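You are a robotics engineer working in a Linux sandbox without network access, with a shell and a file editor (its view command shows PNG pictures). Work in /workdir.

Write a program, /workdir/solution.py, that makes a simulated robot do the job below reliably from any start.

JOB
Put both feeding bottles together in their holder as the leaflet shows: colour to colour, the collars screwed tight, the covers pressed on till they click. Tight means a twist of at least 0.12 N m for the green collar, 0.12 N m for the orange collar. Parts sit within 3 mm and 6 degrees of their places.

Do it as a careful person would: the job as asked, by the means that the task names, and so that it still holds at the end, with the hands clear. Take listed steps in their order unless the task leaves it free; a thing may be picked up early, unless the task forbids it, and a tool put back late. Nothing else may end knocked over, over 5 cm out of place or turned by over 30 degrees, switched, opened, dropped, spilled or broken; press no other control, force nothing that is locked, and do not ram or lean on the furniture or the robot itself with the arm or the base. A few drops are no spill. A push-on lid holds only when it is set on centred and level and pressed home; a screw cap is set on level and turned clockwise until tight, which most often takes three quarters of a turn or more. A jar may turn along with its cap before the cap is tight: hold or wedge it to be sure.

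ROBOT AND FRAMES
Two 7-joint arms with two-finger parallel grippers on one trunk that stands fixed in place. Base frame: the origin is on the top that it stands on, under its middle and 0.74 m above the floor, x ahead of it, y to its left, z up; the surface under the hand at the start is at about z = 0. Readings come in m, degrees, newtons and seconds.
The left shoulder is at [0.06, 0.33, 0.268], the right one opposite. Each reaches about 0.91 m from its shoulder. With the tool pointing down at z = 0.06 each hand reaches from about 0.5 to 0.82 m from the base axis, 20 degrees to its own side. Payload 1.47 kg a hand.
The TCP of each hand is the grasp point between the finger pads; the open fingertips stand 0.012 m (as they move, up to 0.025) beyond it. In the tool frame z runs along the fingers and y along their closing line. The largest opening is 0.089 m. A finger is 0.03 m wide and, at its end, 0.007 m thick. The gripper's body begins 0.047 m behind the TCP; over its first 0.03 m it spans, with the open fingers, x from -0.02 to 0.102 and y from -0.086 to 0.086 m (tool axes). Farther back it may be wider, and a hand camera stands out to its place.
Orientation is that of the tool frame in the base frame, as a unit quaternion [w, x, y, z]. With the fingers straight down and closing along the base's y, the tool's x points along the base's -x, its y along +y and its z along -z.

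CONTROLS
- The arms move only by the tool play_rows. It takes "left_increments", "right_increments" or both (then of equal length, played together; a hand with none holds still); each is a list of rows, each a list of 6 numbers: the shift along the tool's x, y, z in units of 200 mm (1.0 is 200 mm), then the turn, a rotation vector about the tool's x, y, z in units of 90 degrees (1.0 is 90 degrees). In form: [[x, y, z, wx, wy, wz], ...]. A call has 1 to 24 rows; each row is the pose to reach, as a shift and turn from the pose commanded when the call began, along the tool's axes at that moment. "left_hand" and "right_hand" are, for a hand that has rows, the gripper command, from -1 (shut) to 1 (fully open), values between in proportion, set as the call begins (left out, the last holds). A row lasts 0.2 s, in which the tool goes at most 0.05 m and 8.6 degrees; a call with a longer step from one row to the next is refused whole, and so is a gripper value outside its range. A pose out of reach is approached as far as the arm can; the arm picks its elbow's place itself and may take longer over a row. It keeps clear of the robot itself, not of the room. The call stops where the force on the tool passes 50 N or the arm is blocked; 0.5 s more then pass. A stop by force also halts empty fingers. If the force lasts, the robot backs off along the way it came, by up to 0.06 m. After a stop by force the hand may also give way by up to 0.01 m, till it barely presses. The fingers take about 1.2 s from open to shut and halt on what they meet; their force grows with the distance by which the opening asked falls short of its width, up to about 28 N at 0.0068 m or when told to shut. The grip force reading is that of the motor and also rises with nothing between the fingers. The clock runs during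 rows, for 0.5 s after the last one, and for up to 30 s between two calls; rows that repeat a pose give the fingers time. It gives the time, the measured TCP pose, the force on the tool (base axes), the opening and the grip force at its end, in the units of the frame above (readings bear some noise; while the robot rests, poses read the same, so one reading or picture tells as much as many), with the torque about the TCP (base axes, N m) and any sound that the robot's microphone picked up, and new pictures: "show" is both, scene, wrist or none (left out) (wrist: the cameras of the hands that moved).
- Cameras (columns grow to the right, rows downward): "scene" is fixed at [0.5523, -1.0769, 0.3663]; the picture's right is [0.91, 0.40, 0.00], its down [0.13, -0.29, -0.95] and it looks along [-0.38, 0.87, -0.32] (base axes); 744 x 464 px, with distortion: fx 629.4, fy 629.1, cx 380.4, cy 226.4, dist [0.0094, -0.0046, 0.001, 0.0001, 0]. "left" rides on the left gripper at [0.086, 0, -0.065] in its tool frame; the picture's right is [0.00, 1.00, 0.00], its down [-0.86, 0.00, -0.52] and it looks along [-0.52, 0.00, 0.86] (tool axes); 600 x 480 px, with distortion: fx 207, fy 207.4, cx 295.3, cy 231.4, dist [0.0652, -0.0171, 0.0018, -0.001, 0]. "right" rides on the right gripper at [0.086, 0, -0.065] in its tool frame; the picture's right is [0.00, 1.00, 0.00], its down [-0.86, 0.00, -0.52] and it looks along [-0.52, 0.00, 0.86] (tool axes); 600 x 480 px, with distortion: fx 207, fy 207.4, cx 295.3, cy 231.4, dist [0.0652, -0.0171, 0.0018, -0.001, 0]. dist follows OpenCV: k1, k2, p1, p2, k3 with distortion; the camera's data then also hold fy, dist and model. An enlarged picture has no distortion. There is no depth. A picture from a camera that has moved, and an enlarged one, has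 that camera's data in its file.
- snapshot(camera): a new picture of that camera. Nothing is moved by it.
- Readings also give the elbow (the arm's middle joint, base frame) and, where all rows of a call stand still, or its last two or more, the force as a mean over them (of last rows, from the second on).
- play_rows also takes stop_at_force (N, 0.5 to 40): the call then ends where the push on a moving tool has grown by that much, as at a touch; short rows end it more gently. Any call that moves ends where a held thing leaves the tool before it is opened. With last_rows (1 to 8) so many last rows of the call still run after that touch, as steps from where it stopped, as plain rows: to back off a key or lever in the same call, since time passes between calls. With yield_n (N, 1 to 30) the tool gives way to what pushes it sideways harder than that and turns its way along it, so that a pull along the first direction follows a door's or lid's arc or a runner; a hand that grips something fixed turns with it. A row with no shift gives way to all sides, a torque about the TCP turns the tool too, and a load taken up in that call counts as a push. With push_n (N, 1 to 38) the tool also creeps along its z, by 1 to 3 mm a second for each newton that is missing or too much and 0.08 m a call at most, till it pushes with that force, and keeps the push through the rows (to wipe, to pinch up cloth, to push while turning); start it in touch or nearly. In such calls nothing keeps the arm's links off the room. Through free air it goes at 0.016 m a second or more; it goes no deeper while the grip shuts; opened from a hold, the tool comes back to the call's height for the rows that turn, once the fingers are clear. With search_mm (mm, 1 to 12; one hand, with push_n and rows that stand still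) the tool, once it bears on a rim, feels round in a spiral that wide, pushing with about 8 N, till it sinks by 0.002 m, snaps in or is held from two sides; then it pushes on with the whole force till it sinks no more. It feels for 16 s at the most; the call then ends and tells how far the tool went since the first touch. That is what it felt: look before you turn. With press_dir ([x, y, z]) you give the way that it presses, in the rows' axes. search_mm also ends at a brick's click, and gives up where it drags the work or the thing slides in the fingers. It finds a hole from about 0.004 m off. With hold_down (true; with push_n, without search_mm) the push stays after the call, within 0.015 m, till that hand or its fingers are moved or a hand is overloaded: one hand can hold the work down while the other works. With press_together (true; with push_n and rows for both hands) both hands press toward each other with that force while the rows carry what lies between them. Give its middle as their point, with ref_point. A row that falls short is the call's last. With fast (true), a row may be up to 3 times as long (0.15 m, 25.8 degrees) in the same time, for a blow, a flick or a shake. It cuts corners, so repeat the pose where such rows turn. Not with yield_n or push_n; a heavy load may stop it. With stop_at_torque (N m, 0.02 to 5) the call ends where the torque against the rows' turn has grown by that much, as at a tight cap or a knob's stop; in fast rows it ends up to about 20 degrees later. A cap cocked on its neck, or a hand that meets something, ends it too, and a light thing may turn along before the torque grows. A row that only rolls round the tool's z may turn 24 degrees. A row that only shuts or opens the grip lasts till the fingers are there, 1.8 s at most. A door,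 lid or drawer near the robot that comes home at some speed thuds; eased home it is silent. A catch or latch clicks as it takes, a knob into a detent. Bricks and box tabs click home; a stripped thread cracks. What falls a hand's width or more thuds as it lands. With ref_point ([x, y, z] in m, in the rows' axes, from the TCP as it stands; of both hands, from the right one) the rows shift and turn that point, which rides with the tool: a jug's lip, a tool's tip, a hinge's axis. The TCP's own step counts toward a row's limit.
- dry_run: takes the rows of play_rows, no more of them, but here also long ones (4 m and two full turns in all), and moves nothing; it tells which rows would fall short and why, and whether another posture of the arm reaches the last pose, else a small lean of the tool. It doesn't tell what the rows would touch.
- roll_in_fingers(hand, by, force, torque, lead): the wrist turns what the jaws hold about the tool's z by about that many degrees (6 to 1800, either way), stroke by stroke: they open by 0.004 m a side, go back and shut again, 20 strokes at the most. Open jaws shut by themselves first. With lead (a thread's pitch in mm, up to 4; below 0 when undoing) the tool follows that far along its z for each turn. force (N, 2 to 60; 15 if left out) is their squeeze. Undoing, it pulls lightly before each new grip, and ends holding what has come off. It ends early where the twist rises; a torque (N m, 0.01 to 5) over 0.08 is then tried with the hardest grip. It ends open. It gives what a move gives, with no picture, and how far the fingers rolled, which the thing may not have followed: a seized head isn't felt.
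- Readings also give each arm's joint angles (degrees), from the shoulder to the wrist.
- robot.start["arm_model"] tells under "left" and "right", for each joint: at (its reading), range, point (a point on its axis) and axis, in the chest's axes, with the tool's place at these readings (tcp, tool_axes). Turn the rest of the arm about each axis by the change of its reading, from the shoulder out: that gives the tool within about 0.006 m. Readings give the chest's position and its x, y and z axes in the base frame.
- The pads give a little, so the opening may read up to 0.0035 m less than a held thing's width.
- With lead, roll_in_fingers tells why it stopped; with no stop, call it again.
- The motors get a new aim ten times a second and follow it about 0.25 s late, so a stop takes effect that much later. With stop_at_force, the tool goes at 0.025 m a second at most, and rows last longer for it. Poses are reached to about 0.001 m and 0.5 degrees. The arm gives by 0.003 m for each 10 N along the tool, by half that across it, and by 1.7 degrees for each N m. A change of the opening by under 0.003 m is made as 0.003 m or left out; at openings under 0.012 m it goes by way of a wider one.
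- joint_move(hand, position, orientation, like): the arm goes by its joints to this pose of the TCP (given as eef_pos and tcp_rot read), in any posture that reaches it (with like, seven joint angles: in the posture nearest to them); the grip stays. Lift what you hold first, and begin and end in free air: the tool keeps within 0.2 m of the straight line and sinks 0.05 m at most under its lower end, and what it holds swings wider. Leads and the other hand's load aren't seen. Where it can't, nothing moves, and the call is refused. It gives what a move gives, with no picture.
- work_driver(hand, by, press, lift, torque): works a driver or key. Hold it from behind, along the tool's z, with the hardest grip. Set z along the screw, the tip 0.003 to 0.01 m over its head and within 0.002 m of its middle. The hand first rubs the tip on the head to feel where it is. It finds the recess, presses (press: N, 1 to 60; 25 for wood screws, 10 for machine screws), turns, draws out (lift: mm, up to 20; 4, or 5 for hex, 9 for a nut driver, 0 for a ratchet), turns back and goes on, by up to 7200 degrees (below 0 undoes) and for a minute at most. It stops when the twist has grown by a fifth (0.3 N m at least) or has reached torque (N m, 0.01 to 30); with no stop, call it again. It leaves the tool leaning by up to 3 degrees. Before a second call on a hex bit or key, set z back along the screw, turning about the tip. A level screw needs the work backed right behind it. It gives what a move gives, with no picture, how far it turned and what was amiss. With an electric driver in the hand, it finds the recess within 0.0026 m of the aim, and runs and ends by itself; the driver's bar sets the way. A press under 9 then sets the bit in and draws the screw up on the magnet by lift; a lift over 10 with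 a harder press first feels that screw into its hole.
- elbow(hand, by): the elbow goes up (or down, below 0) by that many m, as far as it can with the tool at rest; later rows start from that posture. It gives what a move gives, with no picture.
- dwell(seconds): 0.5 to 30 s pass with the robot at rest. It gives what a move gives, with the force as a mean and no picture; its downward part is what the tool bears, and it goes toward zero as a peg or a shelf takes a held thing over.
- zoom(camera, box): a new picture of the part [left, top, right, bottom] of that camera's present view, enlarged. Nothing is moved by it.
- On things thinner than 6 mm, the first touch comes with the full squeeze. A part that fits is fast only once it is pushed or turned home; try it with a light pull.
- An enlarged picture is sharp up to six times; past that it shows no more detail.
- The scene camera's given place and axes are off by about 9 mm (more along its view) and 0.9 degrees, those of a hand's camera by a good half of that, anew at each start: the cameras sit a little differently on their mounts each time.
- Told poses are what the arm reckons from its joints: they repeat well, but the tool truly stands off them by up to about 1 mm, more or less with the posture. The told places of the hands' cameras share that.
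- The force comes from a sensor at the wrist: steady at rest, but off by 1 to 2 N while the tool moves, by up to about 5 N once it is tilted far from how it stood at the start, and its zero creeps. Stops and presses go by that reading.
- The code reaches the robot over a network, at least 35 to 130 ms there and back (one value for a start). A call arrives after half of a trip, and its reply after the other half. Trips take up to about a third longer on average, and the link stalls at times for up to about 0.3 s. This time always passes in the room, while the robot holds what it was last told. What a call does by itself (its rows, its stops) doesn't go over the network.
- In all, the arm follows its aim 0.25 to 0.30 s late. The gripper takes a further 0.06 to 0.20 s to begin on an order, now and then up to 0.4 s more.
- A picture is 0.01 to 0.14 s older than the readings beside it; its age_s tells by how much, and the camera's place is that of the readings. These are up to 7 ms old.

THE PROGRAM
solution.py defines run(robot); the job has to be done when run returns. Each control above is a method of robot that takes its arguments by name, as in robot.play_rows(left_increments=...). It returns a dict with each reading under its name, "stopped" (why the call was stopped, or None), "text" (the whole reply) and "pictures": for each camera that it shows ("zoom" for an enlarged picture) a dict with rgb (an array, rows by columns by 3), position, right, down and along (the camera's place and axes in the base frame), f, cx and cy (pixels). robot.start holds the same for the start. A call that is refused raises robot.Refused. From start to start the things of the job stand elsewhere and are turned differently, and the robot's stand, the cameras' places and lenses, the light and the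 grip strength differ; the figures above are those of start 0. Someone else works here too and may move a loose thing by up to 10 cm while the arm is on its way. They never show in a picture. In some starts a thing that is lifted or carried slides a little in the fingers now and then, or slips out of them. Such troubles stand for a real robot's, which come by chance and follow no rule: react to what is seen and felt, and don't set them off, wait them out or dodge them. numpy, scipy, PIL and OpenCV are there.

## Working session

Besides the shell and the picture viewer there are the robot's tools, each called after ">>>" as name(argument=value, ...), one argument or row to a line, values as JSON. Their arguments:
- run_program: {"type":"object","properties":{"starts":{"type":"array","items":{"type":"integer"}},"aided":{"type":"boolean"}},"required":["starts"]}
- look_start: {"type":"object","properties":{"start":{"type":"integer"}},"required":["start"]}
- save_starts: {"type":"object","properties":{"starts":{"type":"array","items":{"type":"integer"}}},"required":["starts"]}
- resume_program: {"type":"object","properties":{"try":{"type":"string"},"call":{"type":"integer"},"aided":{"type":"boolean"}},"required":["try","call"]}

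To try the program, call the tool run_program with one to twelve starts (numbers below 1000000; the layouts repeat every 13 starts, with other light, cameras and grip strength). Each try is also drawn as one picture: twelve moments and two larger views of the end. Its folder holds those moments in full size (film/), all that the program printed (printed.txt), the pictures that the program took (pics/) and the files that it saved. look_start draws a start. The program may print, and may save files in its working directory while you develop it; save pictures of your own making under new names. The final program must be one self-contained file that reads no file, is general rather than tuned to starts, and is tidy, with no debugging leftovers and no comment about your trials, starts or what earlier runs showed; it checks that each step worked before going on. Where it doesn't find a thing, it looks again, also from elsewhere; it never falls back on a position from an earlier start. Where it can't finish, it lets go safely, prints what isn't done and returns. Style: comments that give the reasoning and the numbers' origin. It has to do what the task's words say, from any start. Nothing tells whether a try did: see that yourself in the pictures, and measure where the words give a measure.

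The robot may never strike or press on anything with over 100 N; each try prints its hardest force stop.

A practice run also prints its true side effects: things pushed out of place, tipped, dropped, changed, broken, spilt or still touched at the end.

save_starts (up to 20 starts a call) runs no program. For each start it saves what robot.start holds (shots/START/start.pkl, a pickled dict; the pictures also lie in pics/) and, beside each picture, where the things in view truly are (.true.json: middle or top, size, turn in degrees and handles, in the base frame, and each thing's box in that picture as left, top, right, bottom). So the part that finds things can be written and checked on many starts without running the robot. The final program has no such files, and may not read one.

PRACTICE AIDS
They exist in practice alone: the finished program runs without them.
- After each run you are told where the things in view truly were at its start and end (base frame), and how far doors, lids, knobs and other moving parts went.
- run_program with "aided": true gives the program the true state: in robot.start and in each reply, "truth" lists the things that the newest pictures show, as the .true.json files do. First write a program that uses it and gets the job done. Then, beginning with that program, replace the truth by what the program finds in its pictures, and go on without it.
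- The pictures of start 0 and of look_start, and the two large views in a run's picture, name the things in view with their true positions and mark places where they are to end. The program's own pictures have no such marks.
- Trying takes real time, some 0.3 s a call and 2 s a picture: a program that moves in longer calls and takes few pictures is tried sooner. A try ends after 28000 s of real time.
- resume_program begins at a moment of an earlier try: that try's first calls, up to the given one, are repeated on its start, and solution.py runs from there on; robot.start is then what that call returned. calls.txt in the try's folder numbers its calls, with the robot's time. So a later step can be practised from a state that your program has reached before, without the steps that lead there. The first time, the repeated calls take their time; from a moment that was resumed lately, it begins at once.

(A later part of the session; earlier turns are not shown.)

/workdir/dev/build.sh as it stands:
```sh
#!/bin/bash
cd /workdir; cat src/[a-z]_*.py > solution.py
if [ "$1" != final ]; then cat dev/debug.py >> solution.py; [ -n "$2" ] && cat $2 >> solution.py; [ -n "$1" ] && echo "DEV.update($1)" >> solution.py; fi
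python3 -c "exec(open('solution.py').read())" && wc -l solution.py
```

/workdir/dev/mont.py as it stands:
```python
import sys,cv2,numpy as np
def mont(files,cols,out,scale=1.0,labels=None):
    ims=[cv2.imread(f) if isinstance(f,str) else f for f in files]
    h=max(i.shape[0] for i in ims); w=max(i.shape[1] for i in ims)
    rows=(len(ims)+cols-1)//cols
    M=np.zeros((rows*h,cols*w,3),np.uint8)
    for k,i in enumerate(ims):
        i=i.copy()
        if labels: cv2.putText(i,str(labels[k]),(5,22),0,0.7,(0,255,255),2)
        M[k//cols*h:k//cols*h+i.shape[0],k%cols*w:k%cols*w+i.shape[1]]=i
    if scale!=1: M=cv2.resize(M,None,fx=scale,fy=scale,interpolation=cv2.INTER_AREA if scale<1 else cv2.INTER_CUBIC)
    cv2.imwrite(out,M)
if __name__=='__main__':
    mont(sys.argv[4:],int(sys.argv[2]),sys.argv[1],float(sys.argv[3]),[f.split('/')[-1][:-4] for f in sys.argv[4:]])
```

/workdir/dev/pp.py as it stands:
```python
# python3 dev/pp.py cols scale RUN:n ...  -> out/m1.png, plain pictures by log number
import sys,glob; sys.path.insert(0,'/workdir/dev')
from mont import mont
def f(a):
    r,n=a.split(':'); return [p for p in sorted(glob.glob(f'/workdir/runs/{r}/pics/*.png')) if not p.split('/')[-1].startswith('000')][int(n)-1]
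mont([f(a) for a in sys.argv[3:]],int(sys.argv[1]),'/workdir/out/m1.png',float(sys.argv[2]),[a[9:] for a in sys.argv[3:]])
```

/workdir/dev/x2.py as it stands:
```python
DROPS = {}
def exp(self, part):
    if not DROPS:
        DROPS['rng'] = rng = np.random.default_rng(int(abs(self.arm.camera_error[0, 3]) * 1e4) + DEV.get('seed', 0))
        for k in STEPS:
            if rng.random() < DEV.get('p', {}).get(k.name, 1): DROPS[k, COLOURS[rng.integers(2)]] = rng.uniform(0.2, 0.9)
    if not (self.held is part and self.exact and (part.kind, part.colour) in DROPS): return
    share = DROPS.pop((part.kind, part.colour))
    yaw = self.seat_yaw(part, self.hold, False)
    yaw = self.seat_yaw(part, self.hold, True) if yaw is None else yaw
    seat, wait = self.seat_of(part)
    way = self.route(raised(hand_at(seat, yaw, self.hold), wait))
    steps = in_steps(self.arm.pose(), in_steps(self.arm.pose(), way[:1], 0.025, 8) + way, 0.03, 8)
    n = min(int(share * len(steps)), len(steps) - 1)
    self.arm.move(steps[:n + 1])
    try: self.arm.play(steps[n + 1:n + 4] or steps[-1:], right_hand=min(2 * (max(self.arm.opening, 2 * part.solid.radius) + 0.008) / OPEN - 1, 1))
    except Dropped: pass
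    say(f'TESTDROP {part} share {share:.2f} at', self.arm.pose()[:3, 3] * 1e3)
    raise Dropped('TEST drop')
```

```bash
cd /workdir; cut -c1-250 runs/041_start86/log.txt | head -70; python3 dev/pp.py 4 0.6 041_start86:4 041_start86:6 041_start86:7 041_start86:9 041_start86:12 041_start86:14 041_start86:15 041_start86:17
```

```text
pick_standing green cover #263
    #264 t=358.2 [12, 0.56] p=[190.6  22.9 150.5] tw=-0 ln=0.1 F=[-0.2, 0.0, 0.0] T=0.0 w=69.7 g=0.0 e=564  
  measure green cover pic1 moved=[ 0.2 -0.3] score=0.64 err=[0.7 1.1 0. ] tilt=0
    #266 t=359.7 [4] p=[191.9  22.2  79. ] tw=-0 ln=0.2 F=[-0.4, 0.0, 0.1] T=0.01 w=69.7 g=0.1 e=563  
    #267 t=362.5 [11, 6] p=[192.5  22.1  26.8] tw=0 ln=0.2 F=[-0.4, -0.1, 0.0] T=0.01 w=69.7 g=0.0 e=552  
  measure green cover pic2 moved=[ 0.1 -0.3] score=0.62 err=[0.8 0.8 0. ] tilt=0
    #269 t=364.8 [1, -1.0] p=[192.5  21.9  26.8] tw=0 ln=0.3 F=[-0.5, -0.1, 0.5] T=0.01 w=43.2 g=24.3 e=552  
put green cover #270
    #272 t=368.8 [15] p=[ 232.5 -275.7  219.8] tw=0 ln=0.4 F=[-0.3, 0.0, -0.2] T=0.0 w=43.2 g=24.9 e=435  
  stack green collar pic4 moved=[-0.3  0.5] scores=[0.65, 0.55] top=[0. 0.] err=[0.5 0.4 0. ] tilt=0
  hold pic5 hold=[ 1.3  0.  26.6] exact=True  true-mine middle (tool) [ 1.1 -0.8 -0.9] tilt 1
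    #275 t=371.0 [3] p=[ 232.9 -274.   169.3] tw=-0 ln=0.2 F=[-0.1, -0.4, -0.1] T=0.0 w=49.3 g=28.3 e=436  
    #276 t=372.4 [4, 5] p=[ 233.  -273.6  153.4] tw=0 ln=0.2 F=[-0.6, -0.1, 0.0] T=0.01 w=49.6 g=28.3 e=438  
    #277 t=373.8 [1, 0.17] p=[ 233.  -273.7  153.4] tw=0 ln=0.2 F=[-0.5, -0.2, 0.1] T=0.01 w=52.4 g=0.0 e=438  
    #278 t=375.8 [] p=[ 233.  -273.7  153.4] tw=0 ln=0.2 F=[-0.6, 0.0, 0.2] T=0.01 w=52.4 g=0.0 e=438  
    #279 t=377.1 [1, 0.49] p=[ 233.  -273.7  153.4] tw=0 ln=0.2 F=[-0.6, 0.0, 0.2] T=0.01 w=66.3 g=0.0 e=438  
    #280 t=378.3 [3] p=[ 232.9 -273.9  216.6] tw=-0 ln=0.3 F=[-0.3, 0.1, -0.2] T=0.0 w=66.3 g=0.1 e=436  
  stack green cover pic6 moved=[-0.2  0.3] scores=[0.58, 0.52] top=[0.2 0.1] err=[0.3 0.7 1. ] tilt=0
    #282 t=379.4 [] p=[ 233.  -273.8  216.3] tw=0 ln=0.2 F=[-0.3, 0.1, -0.1] T=0.0 w=66.3 g=0.1 e=437 ['right hand out of reach, approached as far as the arm can: row 1'] 
press green cover #282
    #284 t=381.0 [2, -1.0] p=[ 231.4 -274.6  237.9] tw=0 ln=0.3 F=[-0.2, -0.3, 0.0] T=0.01 w=0.0 g=21.4 e=438  
  stack green cover pic7 moved=[ 0.  -0.2] scores=[0.6, 0.52] top=[0.  0.1] err=[0.4 0.5 1. ] tilt=0
    #286 t=382.2 [2] p=[ 231.8 -274.6  205.2] tw=-0 ln=0.5 F=[-0.6, 0.0, -0.1] T=0.01 w=0.0 g=21.1 e=438  
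    #287 t=383.6 [2, 4] p=[ 232.3 -274.3  198.8] tw=0 ln=0.3 F=[-0.6, 0.0, 0.8] T=0.02 w=0.0 g=22.1 e=435 ['stopped in row 2 (right hand): the force on the tool changed by as much as was asked; the commanded pose now l'] 
    #288 t=386.6 [12, 30] p=[ 234.4 -273.6  196.8] tw=0 ln=0.4 F=[-4.6, -1.4, 29.7] T=0.05 w=0.0 g=22.0 e=436 ['heard: snap'] snap
    #289 t=387.8 [3] p=[ 231.  -274.   235.5] tw=-0 ln=0.0 F=[-0.5, 0.3, 0.0] T=0.01 w=0.0 g=21.3 e=438  
  stack green cover pic8 moved=[1.4 0. ] scores=[0.61, 0.54] top=[-0.1  0. ] err=[0.7 0.5 0. ] tilt=0
    #291 t=388.9 [] p=[ 231.  -273.9  235.4] tw=-0 ln=0.0 F=[-0.3, 0.3, -0.1] T=0.01 w=0.0 g=21.3 e=438 ['right hand out of reach, approached as far as the arm can: row 1'] 
pick_standing orange cover #293
    #294 t=391.8 [10, 0.56] p=[ 422.2 -553.9  151. ] tw=0 ln=0.1 F=[-0.3, 0.2, 0.0] T=0.01 w=69.7 g=0.0 e=563  
  measure orange cover pic9 moved=[-1.  -0.6] score=0.67 err=[0.4 0.6 0. ] tilt=0
    #296 t=393.3 [4] p=[ 420.1 -554.6   78.8] tw=0 ln=0.0 F=[-0.4, 0.2, 0.3] T=0.01 w=69.7 g=0.3 e=554  
    #297 t=396.1 [11, 6] p=[ 421.1 -553.5   26.7] tw=-0 ln=0.1 F=[-0.3, 0.3, -0.1] T=0.02 w=69.7 g=0.1 e=539  
  measure orange cover pic10 moved=[-0.2  0.2] score=0.71 err=[0.2 0.8 0. ] tilt=0
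    #299 t=398.2 [1, -1.0] p=[ 420.8 -553.7   26.8] tw=-0 ln=0.1 F=[-0.3, 0.3, 0.4] T=0.01 w=42.5 g=25.7 e=540  
put orange cover #300
    #302 t=401.4 [12] p=[ 307.1 -355.1  220.2] tw=0 ln=0.5 F=[-0.2, 0.1, -0.2] T=0.01 w=42.5 g=25.3 e=507  
  stack orange collar pic12 moved=[-0.1  0.2] scores=[0.62, 0.59] top=[-0.1 -0. ] err=[ 0.4 -0.1  0. ] tilt=0
  hold pic13 hold=[-0.1  0.  26.9] exact=True  true-mine middle (tool) [ 0.7 -1.2 -1.9] tilt 0
    #305 t=403.6 [3] p=[ 307.9 -353.2  170.6] tw=-0 ln=0.4 F=[-0.2, 0.6, 0.1] T=0.02 w=48.3 g=27.6 e=517  
    #306 t=405.0 [4, 5] p=[ 307.4 -354.5  154.1] tw=0 ln=0.4 F=[-0.5, 0.1, 0.1] T=0.01 w=48.3 g=28.3 e=519  
    #307 t=406.3 [1, 0.16] p=[ 307.3 -354.4  154.1] tw=0 ln=0.4 F=[-0.5, 0.2, 0.1] T=0.01 w=51.7 g=0.1 e=519  
    #308 t=408.4 [] p=[ 307.3 -354.4  154.1] tw=0 ln=0.4 F=[-0.4, 0.1, 0.2] T=0.01 w=51.7 g=0.0 e=519  
    #309 t=409.6 [1, 0.47] p=[ 307.3 -354.4  154.1] tw=0 ln=0.4 F=[-0.4, 0.2, 0.1] T=0.01 w=65.6 g=0.2 e=519  
    #310 t=410.8 [3] p=[ 307.  -354.1  216.9] tw=0 ln=0.5 F=[-0.3, 0.1, -0.2] T=0.0 w=65.6 g=0.1 e=506  
  stack orange cover pic14 moved=[0.4 0.1] scores=[0.58, 0.56] top=[0. 0.] err=[ 0.8 -0.   1. ] tilt=0
press orange cover #311
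    #313 t=412.6 [2, -1.0] p=[ 307.9 -354.2  237.5] tw=0 ln=0.4 F=[-0.4, 0.3, 0.0] T=0.01 w=0.0 g=22.6 e=508  
  stack orange cover pic15 moved=[-0.6 -0.1] scores=[0.59, 0.57] top=[-0.1  0. ] err=[ 0.2 -0.2  1. ] tilt=0
    #315 t=413.9 [2] p=[ 307.4 -354.3  205.2] tw=0 ln=0.1 F=[-0.1, 0.4, -0.4] T=0.01 w=0.0 g=22.3 e=509  
    #316 t=415.1 [2, 4] p=[ 308.  -354.4  199. ] tw=0 ln=0.1 F=[-0.5, 0.1, 0.8] T=0.01 w=0.0 g=21.9 e=510 ['stopped in row 2 (right hand): the force on the tool changed by as much as was asked; the commanded pose now l'] 
    #317 t=418.2 [12, 30] p=[ 311.2 -354.4  197.2] tw=0 ln=0.5 F=[-6.1, 0.1, 30.2] T=0.06 w=0.0 g=21.6 e=512 ['heard: snap'] snap
    #318 t=419.4 [3] p=[ 307.9 -353.9  236.3] tw=0 ln=0.2 F=[-0.6, -0.2, 0.2] T=0.01 w=0.0 g=23.3 e=506  
  stack orange cover pic16 moved=[ 1.  -0.4] scores=[0.58, 0.58] top=[-0.2 -0. ] err=[0.2 0.4 0. ] tilt=0
```

View /workdir/out/m1.png

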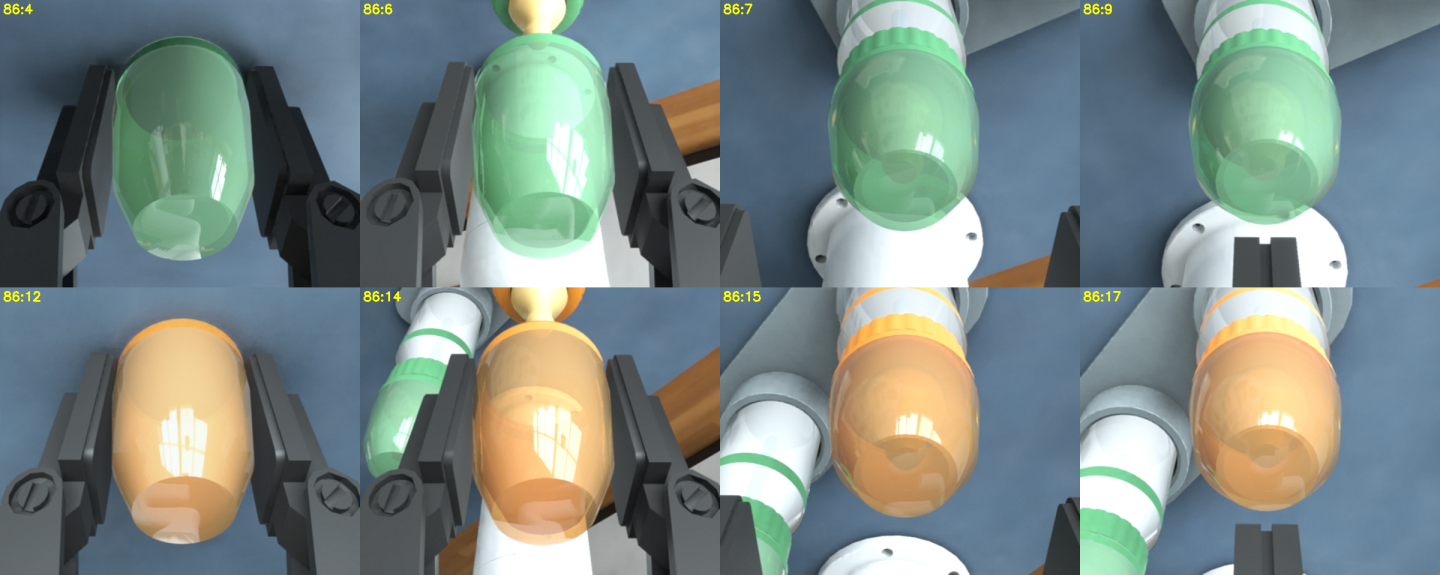

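```bash
cd /workdir; dev/build.sh "troubles=12, clock=1000, hook=exp, p={'bottle':0,'vent tube':0,'teat':1,'collar':0,'cover':1}, seed=5" dev/x2.py
```

```text
2126 solution.py
```

>>> run_program(
  starts=[42,46,54,57,65,68,75,77,79],
  aided=true,
)

```text
start 42: the program ran to its end; ended at 809 s after 614 calls; force stops 0; side effects: none; picture: runs/042_start42/film.png
truly, at the start (base frame, m): bottle holder middle [0.221, -0.289, 0.017], turned -42.0 degrees; green feeding bottle middle [0.283, -0.13, 0.056], turned -53.0 degrees; vent tube middle [0.338, -0.194, 0.059], turned -56.0 degrees; teat middle [0.141, -0.13, 0.021], turned -14.0 degrees; orange feeding bottle middle [0.463, -0.355, 0.056], turned -83.0 degrees; vent tube middle [0.377, -0.252, 0.059], turned -56.0 degrees; teat middle [0.292, -0.52, 0.021], turned -25.0 degrees; green teat cover middle [0.163, -0.049, 0.023], turned 46.0 degrees; orange collar middle [0.387, -0.59, 0.011], turned 32.0 degrees; orange teat cover middle [0.477, -0.511, 0.023], turned 69.0 degrees; feeding bottle leaflet middle [0.54, -0.14, 0.133], turned -51.0 degrees; drying stand middle [0.358, -0.223, 0.022], turned -56.0 degrees
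truly, at the end (base frame, m): bottle holder middle [0.223, -0.289, 0.017], turned -42.0 degrees; green feeding bottle middle [0.182, -0.252, 0.064], turned 99.0 degrees; vent tube middle [0.182, -0.251, 0.083], turned -10.0 degrees; teat middle [0.181, -0.251, 0.144], turned 66.0 degrees; orange feeding bottle middle [0.264, -0.326, 0.064], turned -95.0 degrees; vent tube middle [0.264, -0.325, 0.083], turned -90.0 degrees; teat middle [0.264, -0.326, 0.144], turned -4.0 degrees; green collar middle [0.182, -0.252, 0.121], turned 126.0 degrees; green teat cover middle [0.182, -0.252, 0.149], turned 10.0 degrees; orange collar middle [0.264, -0.326, 0.121], turned 11.0 degrees; orange teat cover middle [0.264, -0.326, 0.149], turned 130.0 degrees; tea set leaflet middle [0.257, 0.54, 0.133], turned 135.0 degrees; drying stand middle [0.357, -0.223, 0.022], turned -56.0 degrees
Both bottles are put together.
calls 614 pics 150 cpu 98s 368MB twists [0.13, 0.3, 0.12, 0.3] troubles: ['part slipped out fingers', 'teat green bottle is not where it was', 'teat green bottle is not where it was', 'teat green bottle is not where it was', 'part slipped out fingers']

start 46: the program ran to its end; ended at 640 s after 491 calls; force stops 0; side effects: none; picture: runs/042_start46/film.png
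truly, at the start (base frame, m): bottle holder middle [0.217, -0.294, 0.017], turned -34.0 degrees; green feeding bottle middle [0.19, -0.08, 0.056], turned -60.0 degrees; vent tube middle [0.324, -0.225, 0.059], turned -32.0 degrees; teat middle [0.111, -0.152, 0.021], turned -20.0 degrees; orange feeding bottle middle [0.399, -0.371, 0.056], turned -65.0 degrees; vent tube middle [0.384, -0.262, 0.059], turned -32.0 degrees; teat middle [0.37, -0.442, 0.021], turned -56.0 degrees; green collar middle [0.034, -0.118, 0.011], turned 45.0 degrees; green teat cover middle [0.127, -0.009, 0.023], turned 21.0 degrees; orange collar middle [0.337, -0.563, 0.011], turned 63.0 degrees; orange teat cover middle [0.489, -0.555, 0.023], turned 18.0 degrees; feeding bottle leaflet middle [0.537, -0.149, 0.133], turned -56.0 degrees; drying stand middle [0.354, -0.243, 0.022], turned -32.0 degrees
truly, at the end (base frame, m): bottle holder middle [0.219, -0.294, 0.017], turned -34.0 degrees; green feeding bottle middle [0.174, -0.262, 0.064], turned -63.0 degrees; vent tube middle [0.174, -0.262, 0.083], turned -21.0 degrees; orange feeding bottle middle [0.265, -0.324, 0.064], turned -136.0 degrees; vent tube middle [0.265, -0.325, 0.083], turned -57.0 degrees; teat middle [0.265, -0.325, 0.144], turned 119.0 degrees; green collar middle [0.174, -0.262, 0.121], turned 155.0 degrees; green teat cover middle [0.174, -0.262, 0.149], turned -26.0 degrees; orange collar middle [0.265, -0.324, 0.121], turned -122.0 degrees; orange teat cover middle [0.265, -0.324, 0.149], turned 77.0 degrees; tea set leaflet middle [0.257, 0.54, 0.133], turned 135.0 degrees; drying stand middle [0.353, -0.244, 0.022], turned -32.0 degrees
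Both bottles are put together.
calls 491 pics 112 cpu 60s 368MB twists [0.3, 0.3] troubles: []

start 54: the program ran to its end; ended at 705 s after 587 calls; force stops 0; side effects: none; picture: runs/042_start54/film.png
truly, at the start (base frame, m): bottle holder middle [0.258, -0.348, 0.017], turned -66.0 degrees; green feeding bottle middle [0.164, -0.096, 0.056], turned -63.0 degrees; vent tube middle [0.35, -0.165, 0.059], turned -71.0 degrees; teat middle [0.058, -0.212, 0.021], turned -17.0 degrees; orange feeding bottle middle [0.451, -0.284, 0.056], turned -60.0 degrees; vent tube middle [0.372, -0.231, 0.059], turned -71.0 degrees; teat middle [0.388, -0.451, 0.021], turned -78.0 degrees; green teat cover middle [0.209, 0.01, 0.023], turned 16.0 degrees; orange collar middle [0.4, -0.542, 0.011], turned 17.0 degrees; orange teat cover middle [0.522, -0.476, 0.023], turned 74.0 degrees; feeding bottle leaflet middle [0.461, -0.027, 0.133], turned -46.0 degrees; drying stand middle [0.361, -0.198, 0.022], turned -71.0 degrees
truly, at the end (base frame, m): bottle holder middle [0.26, -0.348, 0.017], turned -67.0 degrees; green feeding bottle middle [0.239, -0.298, 0.064], turned -104.0 degrees; vent tube middle [0.238, -0.297, 0.083], turned -31.0 degrees; orange feeding bottle middle [0.283, -0.399, 0.064], turned -102.0 degrees; vent tube middle [0.283, -0.399, 0.083], turned -129.0 degrees; teat middle [0.283, -0.399, 0.144], turned -99.0 degrees; green collar middle [0.239, -0.298, 0.121], turned 104.0 degrees; green teat cover middle [0.239, -0.298, 0.149], turned 147.0 degrees; orange collar middle [0.283, -0.399, 0.121], turned -168.0 degrees; orange teat cover middle [0.283, -0.399, 0.149], turned 77.0 degrees; tea set leaflet middle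 [0.257, 0.54, 0.133], turned 135.0 degrees
Both bottles are put together.
calls 587 pics 123 cpu 83s 366MB twists [0.17, 0.13, 0.3] troubles: ['teat green bottle is not where it was let go', 'part slipped out fingers']

start 57: the program ran to its end; ended at 509 s after 385 calls; force stops 0; side effects: none; picture: runs/042_start57/film.png
truly, at the start (base frame, m): bottle holder middle [0.248, -0.306, 0.017], turned -65.0 degrees; green feeding bottle middle [0.251, -0.084, 0.056], turned -33.0 degrees; vent tube middle [0.33, -0.141, 0.059], turned -50.0 degrees; teat middle [0.083, -0.212, 0.021], turned -45.0 degrees; orange feeding bottle middle [0.447, -0.278, 0.056], turned -53.0 degrees; vent tube middle [0.375, -0.195, 0.059], turned -50.0 degrees; teat middle [0.34, -0.504, 0.021], turned -45.0 degrees; green teat cover middle [0.141, -0.051, 0.023], turned 18.0 degrees; orange collar middle [0.447, -0.424, 0.011], turned 44.0 degrees; orange teat cover middle [0.519, -0.502, 0.023], turned 57.0 degrees; feeding bottle leaflet middle [0.429, -0.022, 0.133], turned -45.0 degrees; drying stand middle [0.353, -0.168, 0.022], turned -50.0 degrees
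truly, at the end (base frame, m): bottle holder middle [0.249, -0.308, 0.017], turned -65.0 degrees; green feeding bottle middle [0.226, -0.258, 0.064], turned -78.0 degrees; vent tube middle [0.225, -0.257, 0.083], turned -64.0 degrees; orange feeding bottle middle [0.273, -0.357, 0.064], turned -87.0 degrees; vent tube middle [0.273, -0.357, 0.083], turned -108.0 degrees; green collar middle [0.226, -0.258, 0.121], turned 22.0 degrees; green teat cover middle [0.226, -0.258, 0.149], turned -33.0 degrees; orange collar middle [0.273, -0.357, 0.121], turned 176.0 degrees; orange teat cover middle [0.273, -0.357, 0.149], turned 99.0 degrees; tea set leaflet middle [0.257, 0.54, 0.133], turned 135.0 degrees
Both bottles are put together.
calls 385 pics 101 cpu 42s 366MB twists [0.14, 0.3, 0.3] troubles: []

start 65: the program ran to its end; ended at 548 s after 403 calls; force stops 0; side effects: none; picture: runs/042_start65/film.png
truly, at the start (base frame, m): bottle holder middle [0.266, -0.317, 0.017], turned -27.0 degrees; green feeding bottle middle [0.233, -0.082, 0.056], turned -72.0 degrees; vent tube middle [0.302, -0.166, 0.059], turned -39.0 degrees; teat middle [0.156, -0.161, 0.021], turned -49.0 degrees; orange feeding bottle middle [0.495, -0.337, 0.056], turned -49.0 degrees; vent tube middle [0.356, -0.21, 0.059], turned -39.0 degrees; teat middle [0.44, -0.376, 0.021], turned -68.0 degrees; green teat cover middle [0.087, -0.198, 0.023], turned 70.0 degrees; orange collar middle [0.32, -0.584, 0.011], turned 56.0 degrees; orange teat cover middle [0.473, -0.543, 0.023], turned 48.0 degrees; feeding bottle leaflet middle [0.416, -0.012, 0.133], turned -38.0 degrees; drying stand middle [0.329, -0.188, 0.022], turned -39.0 degrees
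truly, at the end (base frame, m): bottle holder middle [0.268, -0.32, 0.017], turned -27.0 degrees; green feeding bottle middle [0.22, -0.294, 0.064], turned -124.0 degrees; vent tube middle [0.22, -0.294, 0.083], turned -65.0 degrees; orange feeding bottle middle [0.317, -0.345, 0.064], turned -71.0 degrees; vent tube middle [0.316, -0.344, 0.083], turned -84.0 degrees; teat middle [0.317, -0.344, 0.144], turned -76.0 degrees; green collar middle [0.22, -0.294, 0.121], turned 57.0 degrees; green teat cover middle [0.22, -0.294, 0.149], turned -32.0 degrees; orange collar middle [0.317, -0.345, 0.121], turned -103.0 degrees; orange teat cover middle [0.317, -0.345, 0.149], turned 72.0 degrees; tea set leaflet middle [0.257, 0.54, 0.133], turned 135.0 degrees
Both bottles are put together.
calls 403 pics 103 cpu 44s 370MB twists [0.3, 0.3] troubles: []

start 68: the program ran to its end; ended at 489 s after 406 calls; force stops 0; side effects: none; picture: runs/042_start68/film.png
truly, at the start (base frame, m): bottle holder middle [0.221, -0.289, 0.017], turned -42.0 degrees; green feeding bottle middle [0.283, -0.13, 0.056], turned -53.0 degrees; vent tube middle [0.338, -0.194, 0.059], turned -56.0 degrees; teat middle [0.141, -0.13, 0.021], turned -14.0 degrees; orange feeding bottle middle [0.463, -0.355, 0.056], turned -83.0 degrees; vent tube middle [0.377, -0.252, 0.059], turned -56.0 degrees; teat middle [0.292, -0.52, 0.021], turned -25.0 degrees; green teat cover middle [0.163, -0.049, 0.023], turned 46.0 degrees; orange collar middle [0.387, -0.59, 0.011], turned 32.0 degrees; orange teat cover middle [0.477, -0.511, 0.023], turned 69.0 degrees; feeding bottle leaflet middle [0.54, -0.14, 0.133], turned -51.0 degrees; drying stand middle [0.358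, -0.223, 0.022], turned -56.0 degrees
truly, at the end (base frame, m): bottle holder middle [0.222, -0.289, 0.017], turned -42.0 degrees; green feeding bottle middle [0.182, -0.251, 0.064], turned -65.0 degrees; vent tube middle [0.182, -0.251, 0.083], turned -22.0 degrees; orange feeding bottle middle [0.264, -0.326, 0.064], turned -104.0 degrees; vent tube middle [0.263, -0.326, 0.083], turned -96.0 degrees; teat middle [0.263, -0.326, 0.144], turned -9.0 degrees; green collar middle [0.182, -0.251, 0.121], turned 113.0 degrees; green teat cover middle [0.182, -0.251, 0.149], turned 19.0 degrees; orange collar middle [0.264, -0.326, 0.121], turned -134.0 degrees; orange teat cover middle [0.264, -0.326, 0.149], turned 97.0 degrees; tea set leaflet middle [0.257, 0.54, 0.133], turned 135.0 degrees; drying stand middle [0.357, -0.223, 0.022], turned -56.0 degrees
Both bottles are put together.
calls 406 pics 99 cpu 37s 369MB twists [0.3, 0.14, 0.3] troubles: []

start 75: the program ran to its end; ended at 559 s after 426 calls; force stops 0; side effects: none; picture: runs/042_start75/film.png
truly, at the start (base frame, m): bottle holder middle [0.249, -0.301, 0.017], turned -52.0 degrees; green feeding bottle middle [0.181, -0.104, 0.056], turned -45.0 degrees; vent tube middle [0.338, -0.211, 0.059], turned -28.0 degrees; teat middle [0.083, -0.211, 0.021], turned -39.0 degrees; orange feeding bottle middle [0.488, -0.38, 0.056], turned -25.0 degrees; vent tube middle [0.4, -0.244, 0.059], turned -28.0 degrees; teat middle [0.345, -0.409, 0.021], turned -55.0 degrees; green collar middle [0.006, -0.175, 0.011], turned 30.0 degrees; green teat cover middle [0.176, 0.0, 0.023], turned 49.0 degrees; orange collar middle [0.331, -0.595, 0.011], turned 56.0 degrees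; orange teat cover middle [0.38, -0.481, 0.023], turned 35.0 degrees; feeding bottle leaflet middle [0.481, -0.085, 0.133], turned -48.0 degrees; drying stand middle [0.369, -0.228, 0.022], turned -28.0 degrees
truly, at the end (base frame, m): bottle holder middle [0.251, -0.302, 0.017], turned -52.0 degrees; green feeding bottle middle [0.218, -0.258, 0.064], turned -54.0 degrees; vent tube middle [0.218, -0.257, 0.083], turned -28.0 degrees; orange feeding bottle middle [0.285, -0.345, 0.064], turned -42.0 degrees; vent tube middle [0.285, -0.346, 0.083], turned -65.0 degrees; teat middle [0.285, -0.345, 0.144], turned -9.0 degrees; green collar middle [0.218, -0.258, 0.121], turned 106.0 degrees; green teat cover middle [0.218, -0.258, 0.149], turned 10.0 degrees; orange collar middle [0.285, -0.345, 0.121], turned -134.0 degrees; orange teat cover middle [0.285, -0.345, 0.149], turned 39.0 degrees; tea set leaflet middle [0.257, 0.54, 0.133], turned 135.0 degrees; drying stand middle [0.368, -0.228, 0.022], turned -28.0 degrees
Both bottles are put together.
calls 426 pics 103 cpu 53s 366MB twists [0.3, 0.3] troubles: []

start 77: the program ran to its end; ended at 598 s after 435 calls; force stops 0; side effects: none; picture: runs/042_start77/film.png
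truly, at the start (base frame, m): bottle holder middle [0.322, -0.421, 0.017], turned -74.0 degrees; green feeding bottle middle [0.336, -0.163, 0.056], turned -49.0 degrees; vent tube middle [0.463, -0.276, 0.059], turned -70.0 degrees; teat middle [0.359, -0.248, 0.021], turned -46.0 degrees; orange feeding bottle middle [0.506, -0.481, 0.056], turned -17.0 degrees; vent tube middle [0.487, -0.342, 0.059], turned -70.0 degrees; teat middle [0.427, -0.536, 0.021], turned -82.0 degrees; green teat cover middle [0.17, -0.254, 0.023], turned 16.0 degrees; orange collar middle [0.463, -0.623, 0.011], turned 53.0 degrees; orange teat cover middle [0.576, -0.548, 0.023], turned 60.0 degrees; feeding bottle leaflet middle [0.593, -0.161, 0.133], turned -39.0 degrees; drying stand middle [0.475, -0.309, 0.022], turned -70.0 degrees
truly, at the end (base frame, m): bottle holder middle [0.323, -0.42, 0.017], turned -75.0 degrees; green feeding bottle middle [0.308, -0.367, 0.064], turned -149.0 degrees; vent tube middle [0.308, -0.367, 0.083], turned -105.0 degrees; teat middle [0.309, -0.367, 0.144], turned -131.0 degrees; orange feeding bottle middle [0.338, -0.473, 0.064], turned -53.0 degrees; vent tube middle [0.337, -0.473, 0.083], turned -123.0 degrees; teat middle [0.337, -0.473, 0.144], turned -127.0 degrees; green collar middle [0.308, -0.367, 0.121], turned 67.0 degrees; green teat cover middle [0.308, -0.367, 0.149], turned -22.0 degrees; orange collar middle [0.338, -0.473, 0.121], turned -146.0 degrees; orange teat cover middle [0.338, -0.473, 0.149], turned -102.0 degrees; tea set leaflet middle [0.328, 0.469, 0.133], turned 135.0 degrees; drying stand middle [0.475, -0.309, 0.022], turned -70.0 degrees
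Both bottles are put together.
calls 435 pics 117 cpu 56s 369MB twists [0.3, 0.14, 0.3] troubles: ['orange cover is not where it was', 'orange cover is not where it was let go']

start 79: the program ran to its end; ended at 659 s after 461 calls; force stops 0; side effects: none; picture: runs/042_start79/film.png
truly, at the start (base frame, m): bottle holder middle [0.248, -0.311, 0.017], turned -31.0 degrees; green feeding bottle middle [0.279, -0.12, 0.056], turned -61.0 degrees; vent tube middle [0.372, -0.203, 0.059], turned -57.0 degrees; teat middle [0.111, -0.173, 0.021], turned -55.0 degrees; orange feeding bottle middle [0.437, -0.434, 0.056], turned -44.0 degrees; vent tube middle [0.411, -0.261, 0.059], turned -57.0 degrees; teat middle [0.247, -0.487, 0.021], turned -78.0 degrees; green collar middle [0.017, -0.119, 0.011], turned 68.0 degrees; green teat cover middle [0.173, -0.112, 0.023], turned 51.0 degrees; orange collar middle [0.355, -0.527, 0.011], turned 43.0 degrees; orange teat cover middle [0.533, -0.492, 0.023], turned 82.0 degrees; feeding bottle leaflet middle [0.458, -0.049, 0.133], turned -47.0 degrees; drying stand middle [0.391, -0.232, 0.022], turned -57.0 degrees
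truly, at the end (base frame, m): bottle holder middle [0.249, -0.31, 0.017], turned -35.0 degrees; green feeding bottle middle [0.204, -0.277, 0.064], turned -86.0 degrees; vent tube middle [0.204, -0.277, 0.083], turned -31.0 degrees; orange feeding bottle middle [0.294, -0.341, 0.064], turned -49.0 degrees; vent tube middle [0.294, -0.34, 0.083], turned -91.0 degrees; green collar middle [0.204, -0.277, 0.121], turned -178.0 degrees; green teat cover middle [0.204, -0.277, 0.149], turned 61.0 degrees; orange collar middle [0.294, -0.341, 0.121], turned -125.0 degrees; orange teat cover middle [0.294, -0.341, 0.149], turned 100.0 degrees; tea set leaflet middle [0.257, 0.54, 0.133], turned 135.0 degrees; drying stand middle [0.391, -0.232, 0.022], turned -57.0 degrees
Both bottles are put together.
calls 461 pics 110 cpu 64s 368MB twists [0.3, 0.3] troubles: ['part slipped out fingers']
```

```bash
cd /workdir; cp -r src out/src_042; cat dev/hl.sh; dev/hl.sh 042_start42 170 | sed -n '1,140p' | grep -n -i -A40 "TESTDROP" | head -90
```

```text
#!/bin/bash
# high-level log
grep -vE "^    #|^  stroke|^  hold|^  measure|^  stack" /workdir/runs/$1/log.txt | sed -e 's/ of the / /g' -e 's/the //g' -e 's/; commanded pose.*//' -e 's/  */ /g' | cut -c1-${2:-170}
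46:TESTDROP teat green bottle share 0.53 at [ 338.8 -295.3 178.8]
47- TROUBLE TEST drop
48-look_round #316
49- found ['socg [181, -253]', 'soco [264, -326]', 'teao [295, -519]', 'colg [16, -168]', 'colo [390, -590]', 'covg [163, -48]', 'covo [479, -510]'] missing ['teat green bot
50-search_for teat green bottle #329
51- inspect teat green bottle pics[83, 84] at [ 388. -336. 10.] -> mid [ 384.9 -334.6 20.8] tilt 0 to -126 s=0.78 3s true [ 384. -335. 21.] tilt 0
52-pick_standing teat green bottle #337
53-put teat green bottle #344
54-pick_standing teat orange bottle #358
55-put teat orange bottle #365
56-pick_standing green collar #379
57-put green collar #386
58-screw green collar #396
59-pick_standing orange collar #429
60-put orange collar #436
61- TROUBLE part slipped out fingers
62-look_round #439
63- found ['socg [182, -251]', 'soco [264, -326]', 'covg [163, -48]', 'covo [479, -510]'] missing ['orange collar']
64-search_for orange collar #451
65- inspect orange collar pics[113, 114] at [ 352. -476. 10.] -> mid [ 358.3 -474.5 23.2] tilt 90 to -52 s=0.74 3s true [ 357. -475. 24.] tilt 90
66-pick_fallen orange collar #458
67-set_down orange collar #462
68- inspect orange collar pics[115, 116] at [ 392.7 -399.9 19.2] -> mid [ 394. -399.4 10.5] tilt 0 to -149 s=0.76 4s true [ 393. -400. 11.] tilt 0
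69-pick_standing orange collar #476
70-put orange collar #483
71-screw orange collar #494
72-pick_standing green cover #523
73-put green cover #530
74-press green cover #542
75-pick_standing orange cover #553
76:TESTDROP orange cover share 0.32 at [ 431.7 -451.6 167.8]
77- TROUBLE TEST drop
78-look_round #564
79- found ['socg [183, -251]', 'soco [264, -325]'] missing ['orange cover']
80-search_for orange cover #577
81- inspect orange cover pics[141, 142] at [ 260. -420. 10.] -> mid [ 275.6 -430.8 23. ] tilt 0 to 159 s=0.66 3s true [ 274. -431. 23.] tilt 0
82-pick_standing orange cover #585
83-put orange cover #592
84-press orange cover #604
```

```bash
cd /workdir; dev/hl.sh 042_start42 190 | sed -n '14,46p'; echo; grep -n -B12 -A3 "TROUBLE the teat of the green bottle is not where" runs/042_start42/log.txt | cut -c1-220 | head -70
```

```text
 inspect green bottle pics[22, 23] at [ 246.9 -149.4 79. ] -> mid [ 247.3 -149.8 56.2] tilt 0 to -94 s=0.65 11s true [ 246. -150. 56.] tilt 0
pick_standing green bottle #120
put green bottle #127
pick_standing orange bottle #140
put orange bottle #147
pick_standing vent tube green bottle #160
put vent tube green bottle #167
pick_standing vent tube orange bottle #179
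put vent tube orange bottle #186
pick_standing teat green bottle #198
 TROUBLE teat green bottle is not where it was
look_round #201
 found ['socg [181, -253]', 'soco [264, -326]', 'teag [173, -185]', 'teao [295, -519]', 'colg [16, -168]', 'colo [390, -590]', 'covg [163, -48]', 'covo [479, -510]'] missing []
pick_standing teat green bottle #216
 TROUBLE teat green bottle is not where it was
look_round #219
 found ['socg [181, -253]', 'soco [264, -326]', 'teao [295, -519]', 'colg [16, -168]', 'colo [390, -590]', 'covg [163, -48]', 'covo [479, -510]'] missing ['teat green bottle']
search_for teat green bottle #232
 inspect teat green bottle pics[60, 61] at [ 176. -188. 10.] -> mid [ 177.6 -196.3 15.8] tilt 95 to -94 s=0.64 3s true [ 177. -197. 15.] tilt 95
pick_fallen teat green bottle #239
set_down teat green bottle #243
 inspect teat green bottle pics[62, 63] at [ 396.9 -394.6 13.7] -> mid [ 398.7 -404.9 10.7] tilt 108 to -115 s=0.66 3s true [ 397. -405. 10.] tilt 108
pick_fallen teat green bottle #258
set_down teat green bottle #262
 inspect teat green bottle pics[64, 65] at [ 394.5 -401.5 23.3] -> mid [ 400.4 -403.1 21. ] tilt 0 to -152 s=0.77 4s true [ 399. -403. 21.] tilt 0
pick_standing teat green bottle #278
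 TROUBLE teat green bottle is not where it was
look_round #284
 found ['socg [181, -253]', 'soco [264, -326]', 'teao [295, -519]', 'colg [16, -168]', 'colo [390, -590]', 'covg [163, -48]', 'covo [479, -510]'] missing ['teat green bottle']
search_for teat green bottle #297
 inspect teat green bottle pics[73, 74] at [ 456. -452. 10.] -> mid [ 458.9 -458.7 20.7] tilt 1 to -21 s=0.77 3s true [ 457. -458. 21.] tilt 0
pick_standing teat green bottle #305
TESTDROP teat green bottle share 0.53 at [ 338.8 -295.3 178.8]

150-put vent tube of the orange bottle #186
151-    #188 t=211.5 [10] p=[ 265.5 -325.1  252.1] tw=-0 ln=0.5 F=[0.1, 0.6, -0.5] T=-0.01 w=33.1 g=28.0 e=458  
152-  stack orange bottle pic45 moved=[-0.   0.4] scores=[0.62, 0.63] top=[0. 0.] err=[1.2 0.4 0. ] tilt=0
153-  hold pic46 hold=[  2.5   0.  102.9] exact=True  true-mine middle (tool) [ 0.8 -0.1 -0.2] tilt 0
154-    #191 t=213.3 [4] p=[ 266.9 -325.8  165.5] tw=0 ln=0.1 F=[-0.1, 0.4, -0.1] T=0.0 w=33.1 g=28.1 e=465  
155-    #192 t=214.8 [4, 5] p=[ 267.2 -325.6  146.2] tw=-0 ln=0.4 F=[0.3, 0.2, -0.3] T=0.0 w=33.1 g=27.6 e=469  
156-    #193 t=216.0 [1, 0.1] p=[ 267.2 -325.6  146.2] tw=-0 ln=0.5 F=[0.3, 0.2, -0.2] T=0.01 w=48.7 g=0.0 e=469  
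157-    #194 t=217.0 [2] p=[ 267.  -325.5  190.4] tw=-0 ln=0.6 F=[0.2, 0.2, -0.3] T=0.0 w=48.7 g=0.1 e=459  
158-  stack vent tube of the orange bottle pic47 moved=[ 0.1 -0.6] scores=[0.65, 0.63] top=[ 0.  -0.2] err=[ 1.3 -0.2  0. ] tilt=0
159-    #196 t=218.2 [] p=[ 267.4 -325.5  189.1] tw=-0 ln=0.4 F=[0.1, 0.3, 0.0] T=0.01 w=48.7 g=0.1 e=465 ['right hand out of reach, approached as far as the arm can: row 1'] 
160-pick_standing teat of the green bottle #198
161-    #199 t=220.3 [6, 0.24] p=[ 141.2 -128.7  150.7] tw=0 ln=5.0 F=[0.2, 0.1, 0.1] T=0.0 w=54.8 g=0.1 e=509  
162:  TROUBLE the teat of the green bottle is not where it was
163-  measure teat of the green bottle pic48 moved=[-8.3  3.8] score=0.01 err=[-43.8  71.7  11. ] tilt=95
164-    #201 t=222.5 [] p=[ 141.4 -128.8  150.8] tw=0 ln=5.0 F=[0.1, 0.1, 0.0] T=0.0 w=54.8 g=0.0 e=509  
165-look_round  #201
166-    #203 t=224.4 [6] p=[ 141.8 -128.8  339.7] tw=0 ln=4.8 F=[0.1, 0.2, -0.1] T=0.0 w=54.8 g=0.0 e=504  
167-    #204 t=226.9 [] p=[ 386. -483.  360.] tw=0 ln=0.0 F=[0.0, 0.2, -0.3] T=0.0 w=54.8 g=0.0 e=559  
168-    #205 t=228.1 [3, 1.0] p=[ 391.2 -561.9  299.8] tw=-0 ln=0.3 F=[-0.1, 0.2, 0.0] T=0.0 w=88.7 g=0.0 e=565  
169-    #207 t=231.4 [13, 1.0] p=[ 275.3 -114.3  301.3] tw=-0 ln=0.3 F=[0.6, 0.0, 0.1] T=0.0 w=88.7 g=0.0 e=526  
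170-    #209 t=232.9 [4, 1.0] p=[102.7 -89.1 239.4] tw=0 ln=0.3 F=[0.2, 0.1, -0.2] T=0.0 w=88.7 g=0.0 e=464  
171-    #211 t=234.4 [4, 1.0] p=[ -52.7 -135.8  220.9] tw=-0 ln=0.1 F=[0.2, 0.2, 0.4] T=0.01 w=88.7 g=0.0 e=402  
172-    #213 t=238.1 [15, 1.0] p=[ 384.1 -301.   298. ] tw=-0 ln=0.3 F=[0.0, 0.2, -0.2] T=0.0 w=88.7 g=0.0 e=547  
173-  found ['socg [181, -253]', 'soco [264, -326]', 'teag [173, -185]', 'teao [295, -519]', 'colg [16, -168]', 'colo [390, -590]', 'covg [163, -48]', 'covo [479, -510]'] missing []
174-pick_standing teat of the green bottle #216
175-    #217 t=241.9 [7, 0.24] p=[ 174.1 -184.3  149.5] tw=30 ln=14.9 F=[0.2, 0.1, 0.0] T=-0.01 w=54.8 g=0.1 e=495  
176:  TROUBLE the teat of the green bottle is not where it was
177-  measure teat of the green bottle pic54 moved=[ 4.1 -5.1] score=0.21 err=[ 0.5  6.4 11. ] tilt=95
178-    #219 t=244.1 [] p=[ 174.1 -184.3  149.4] tw=30 ln=14.9 F=[0.1, 0.2, 0.0] T=0.0 w=54.8 g=0.1 e=495  
179-look_round  #219
--
216-    #267 t=326.5 [1, -0.21] p=[ 411.5 -405.4   28.9] tw=0 ln=42.6 F=[0.2, -0.2, -0.4] T=-0.02 w=35.7 g=0.1 e=487  
217-    #268 t=328.5 [] p=[ 411.6 -405.4   28.9] tw=0 ln=42.6 F=[0.3, -0.2, -0.3] T=-0.02 w=35.7 g=0.1 e=487  
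218-    #269 t=329.8 [1, 0.28] p=[ 411.6 -405.4   28.9] tw=0 ln=42.6 F=[0.2, 0.0, -0.3] T=0.0 w=57.7 g=0.1 e=487  
219-    #270 t=331.4 [5] p=[ 411.4 -405.7  129.2] tw=0 ln=42.5 F=[0.2, 0.0, -0.6] T=0.0 w=57.7 g=0.0 e=521  
220-    #272 t=334.5 [12, 1.0] p=[ 395.  -401.4  199.6] tw=70 ln=0.3 F=[0.3, 0.2, -0.3] T=0.01 w=88.4 g=0.0 e=557  
221-    #275 t=337.4 [11, 1.0] p=[ 394.3 -401.1  200. ] tw=-70 ln=0.4 F=[0.2, 0.0, -0.5] T=0.01 w=88.4 g=0.0 e=557  
222-  inspect teat of the green bottle pics[64, 65] at [ 394.5 -401.5   23.3] -> mid [ 400.4 -403.1   21. ] tilt 0 to -152 s=0.77 4s true [ 399. -403.   21.] tilt 0
223-pick_standing teat of the green bottle #278
224-    #279 t=343.3 [6, 0.24] p=[ 400.1 -403.   149.9] tw=-0 ln=0.4 F=[-0.1, 0.1, -0.2] T=0.01 w=54.5 g=0.1 e=563  
225-  measure teat of the green bottle pic66 moved=[-0.3  0.1] score=0.79 err=[1.1 0.  0. ] tilt=0
226-    #281 t=344.9 [4] p=[ 401.3 -403.3   75.8] tw=-0 ln=0.2 F=[0.1, 0.2, -0.4] T=0.01 w=54.5 g=0.0 e=565  
227-    #282 t=347.5 [10, 6] p=[ 400.1 -403.1   29.8] tw=-0 ln=0.3 F=[0.3, 0.3, -0.3] T=0.01 w=54.5 g=0.0 e=559  
228:  TROUBLE the teat of the green bottle is not where it was
229-  measure teat of the green bottle pic67 moved=[-4.5 -6.1] score=0.02 err=[-61.4  48.9   0. ] tilt=0
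230-    #284 t=349.6 [] p=[ 400.2 -403.1   29.7] tw=-0 ln=0.3 F=[0.3, 0.3, -0.2] T=0.01 w=54.5 g=0.0 e=559  
231-look_round  #284
```

```bash
cd /workdir; dev/hl.sh 042_start54 190 | grep -A16 TESTDROP | head -60; echo; dev/hl.sh 042_start77 190 | tail -32
```

```text
TESTDROP teat green bottle share 0.22 at [ 77.4 -187.4 178.2]
 TROUBLE TEST drop
look_round #132
 found ['socg [238, -298]', 'soco [282, -398]', 'teao [389, -451]', 'colg [-48, -205]', 'colo [401, -542]', 'covg [209, 10]', 'covo [522, -476]'] missing ['teat green bottle']
search_for teat green bottle #145
 inspect: no views [ -36. -224. 10.]
 inspect: nothing at [ 237.5 -298. 135. ] [44, 45] [([-0.017, -0.214, 0.018], 140), ([0.388, -0.451, 0.021], 0)]
 inspect teat green bottle pics[46, 47] at [ -8. -200. 40.] -> mid [ -16.7 -214.1 18.2] tilt 140 to 18 s=0.69 4s true [ -17. -214. 18.] tilt 140
shove_out teat green bottle #241
 inspect: nothing at [ 40.3 -153.6 24.7] [48, 49] [([-0.016, -0.201, 0.019], 144), ([0.388, -0.451, 0.021], 0)]
 TROUBLE teat green bottle is not where it was let go
look_round #256
 found ['socg [238, -298]', 'soco [282, -398]', 'teao [389, -451]', 'colg [-48, -205]', 'colo [401, -542]', 'covg [209, 10]', 'covo [522, -476]'] missing ['teat green bottle']
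search_for teat green bottle #268
 inspect: no views [ -28. -208. 10.]
 inspect: nothing at [ 237.5 -298. 135. ] [55, 56] [([-0.016, -0.201, 0.019], 144), ([0.388, -0.451, 0.021], 0)]
 inspect teat green bottle pics[57, 58] at [ 0. -184. 50.] -> mid [ -15.9 -199.9 19.6] tilt 144 to 1 s=0.68 4s true [ -16. -201. 19.] tilt 144
--
TESTDROP green cover share 0.87 at [ 238.4 -296.9 220.4]
 TROUBLE TEST drop
look_round #480
 found ['socg [238, -297]', 'soco [283, -398]', 'covo [522, -476]'] missing ['green cover']
search_for green cover #492
 inspect green cover pics[99, 100] at [232. -84. 10.] -> mid [246.5 -81.2 21.4] tilt 99 to -20 s=0.61 3s true [246. -81. 22.] tilt 99
pick_fallen green cover #499
set_down green cover #503
 TROUBLE part slipped out fingers
look_round #507
 found ['socg [238, -297]', 'soco [283, -398]', 'covo [522, -476]'] missing ['green cover']
search_for green cover #520
 inspect green cover pics[106, 107] at [176. -12. 10.] -> mid [182.6 -12.4 22.9] tilt 0 to 2 s=0.57 6s true [181. -12. 23.] tilt 0
pick_standing green cover #528
put green cover #535
press green cover #547
pick_standing orange cover #558

screw green collar #194
pick_standing orange collar #226
put orange collar #233
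screw orange collar #242
pick_standing green cover #270
put green cover #277
press green cover #288
pick_standing orange cover #298
 TROUBLE orange cover is not where it was
look_round #304
 found ['socg [308, -366]', 'soco [336, -472]', 'covo [507, -561]'] missing []
pick_standing orange cover #319
TESTDROP orange cover share 0.81 at [ 336. -471.5 221.5]
 TROUBLE TEST drop
look_round #330
 found ['socg [308, -366]', 'soco [336, -472]'] missing ['orange cover']
search_for orange cover #342
 inspect orange cover pics[97, 98] at [ 440. -516. 10.] -> mid [ 449.2 -515.8 22.4] tilt 98 to 160 s=0.70 3s true [ 449. -516. 22.] tilt 99
pick_fallen orange cover #349
set_down orange cover #353
 inspect: nothing at [ 491.9 -487.4 41.9] [99, 100] [([0.308, -0.367, 0.149], 0), ([0.412, -0.482, 0.022], 99)]
 TROUBLE orange cover is not where it was let go
look_round #368
 found ['socg [308, -366]', 'soco [336, -472]'] missing ['orange cover']
search_for orange cover #380
 inspect orange cover pics[106, 107] at [ 400. -484. 10.] -> mid [ 410.9 -480.7 21.9] tilt 99 to -12 s=0.63 3s true [ 412. -482. 22.] tilt 99
pick_fallen orange cover #387
set_down orange cover #392
 inspect orange cover pics[108, 109] at [ 432. -599. 31.3] -> mid [ 427.7 -599.4 22.8] tilt 0 to 171 s=0.67 4s true [ 428. -600. 23.] tilt 0
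pick_standing orange cover #407
put orange cover #414
press orange cover #425
```

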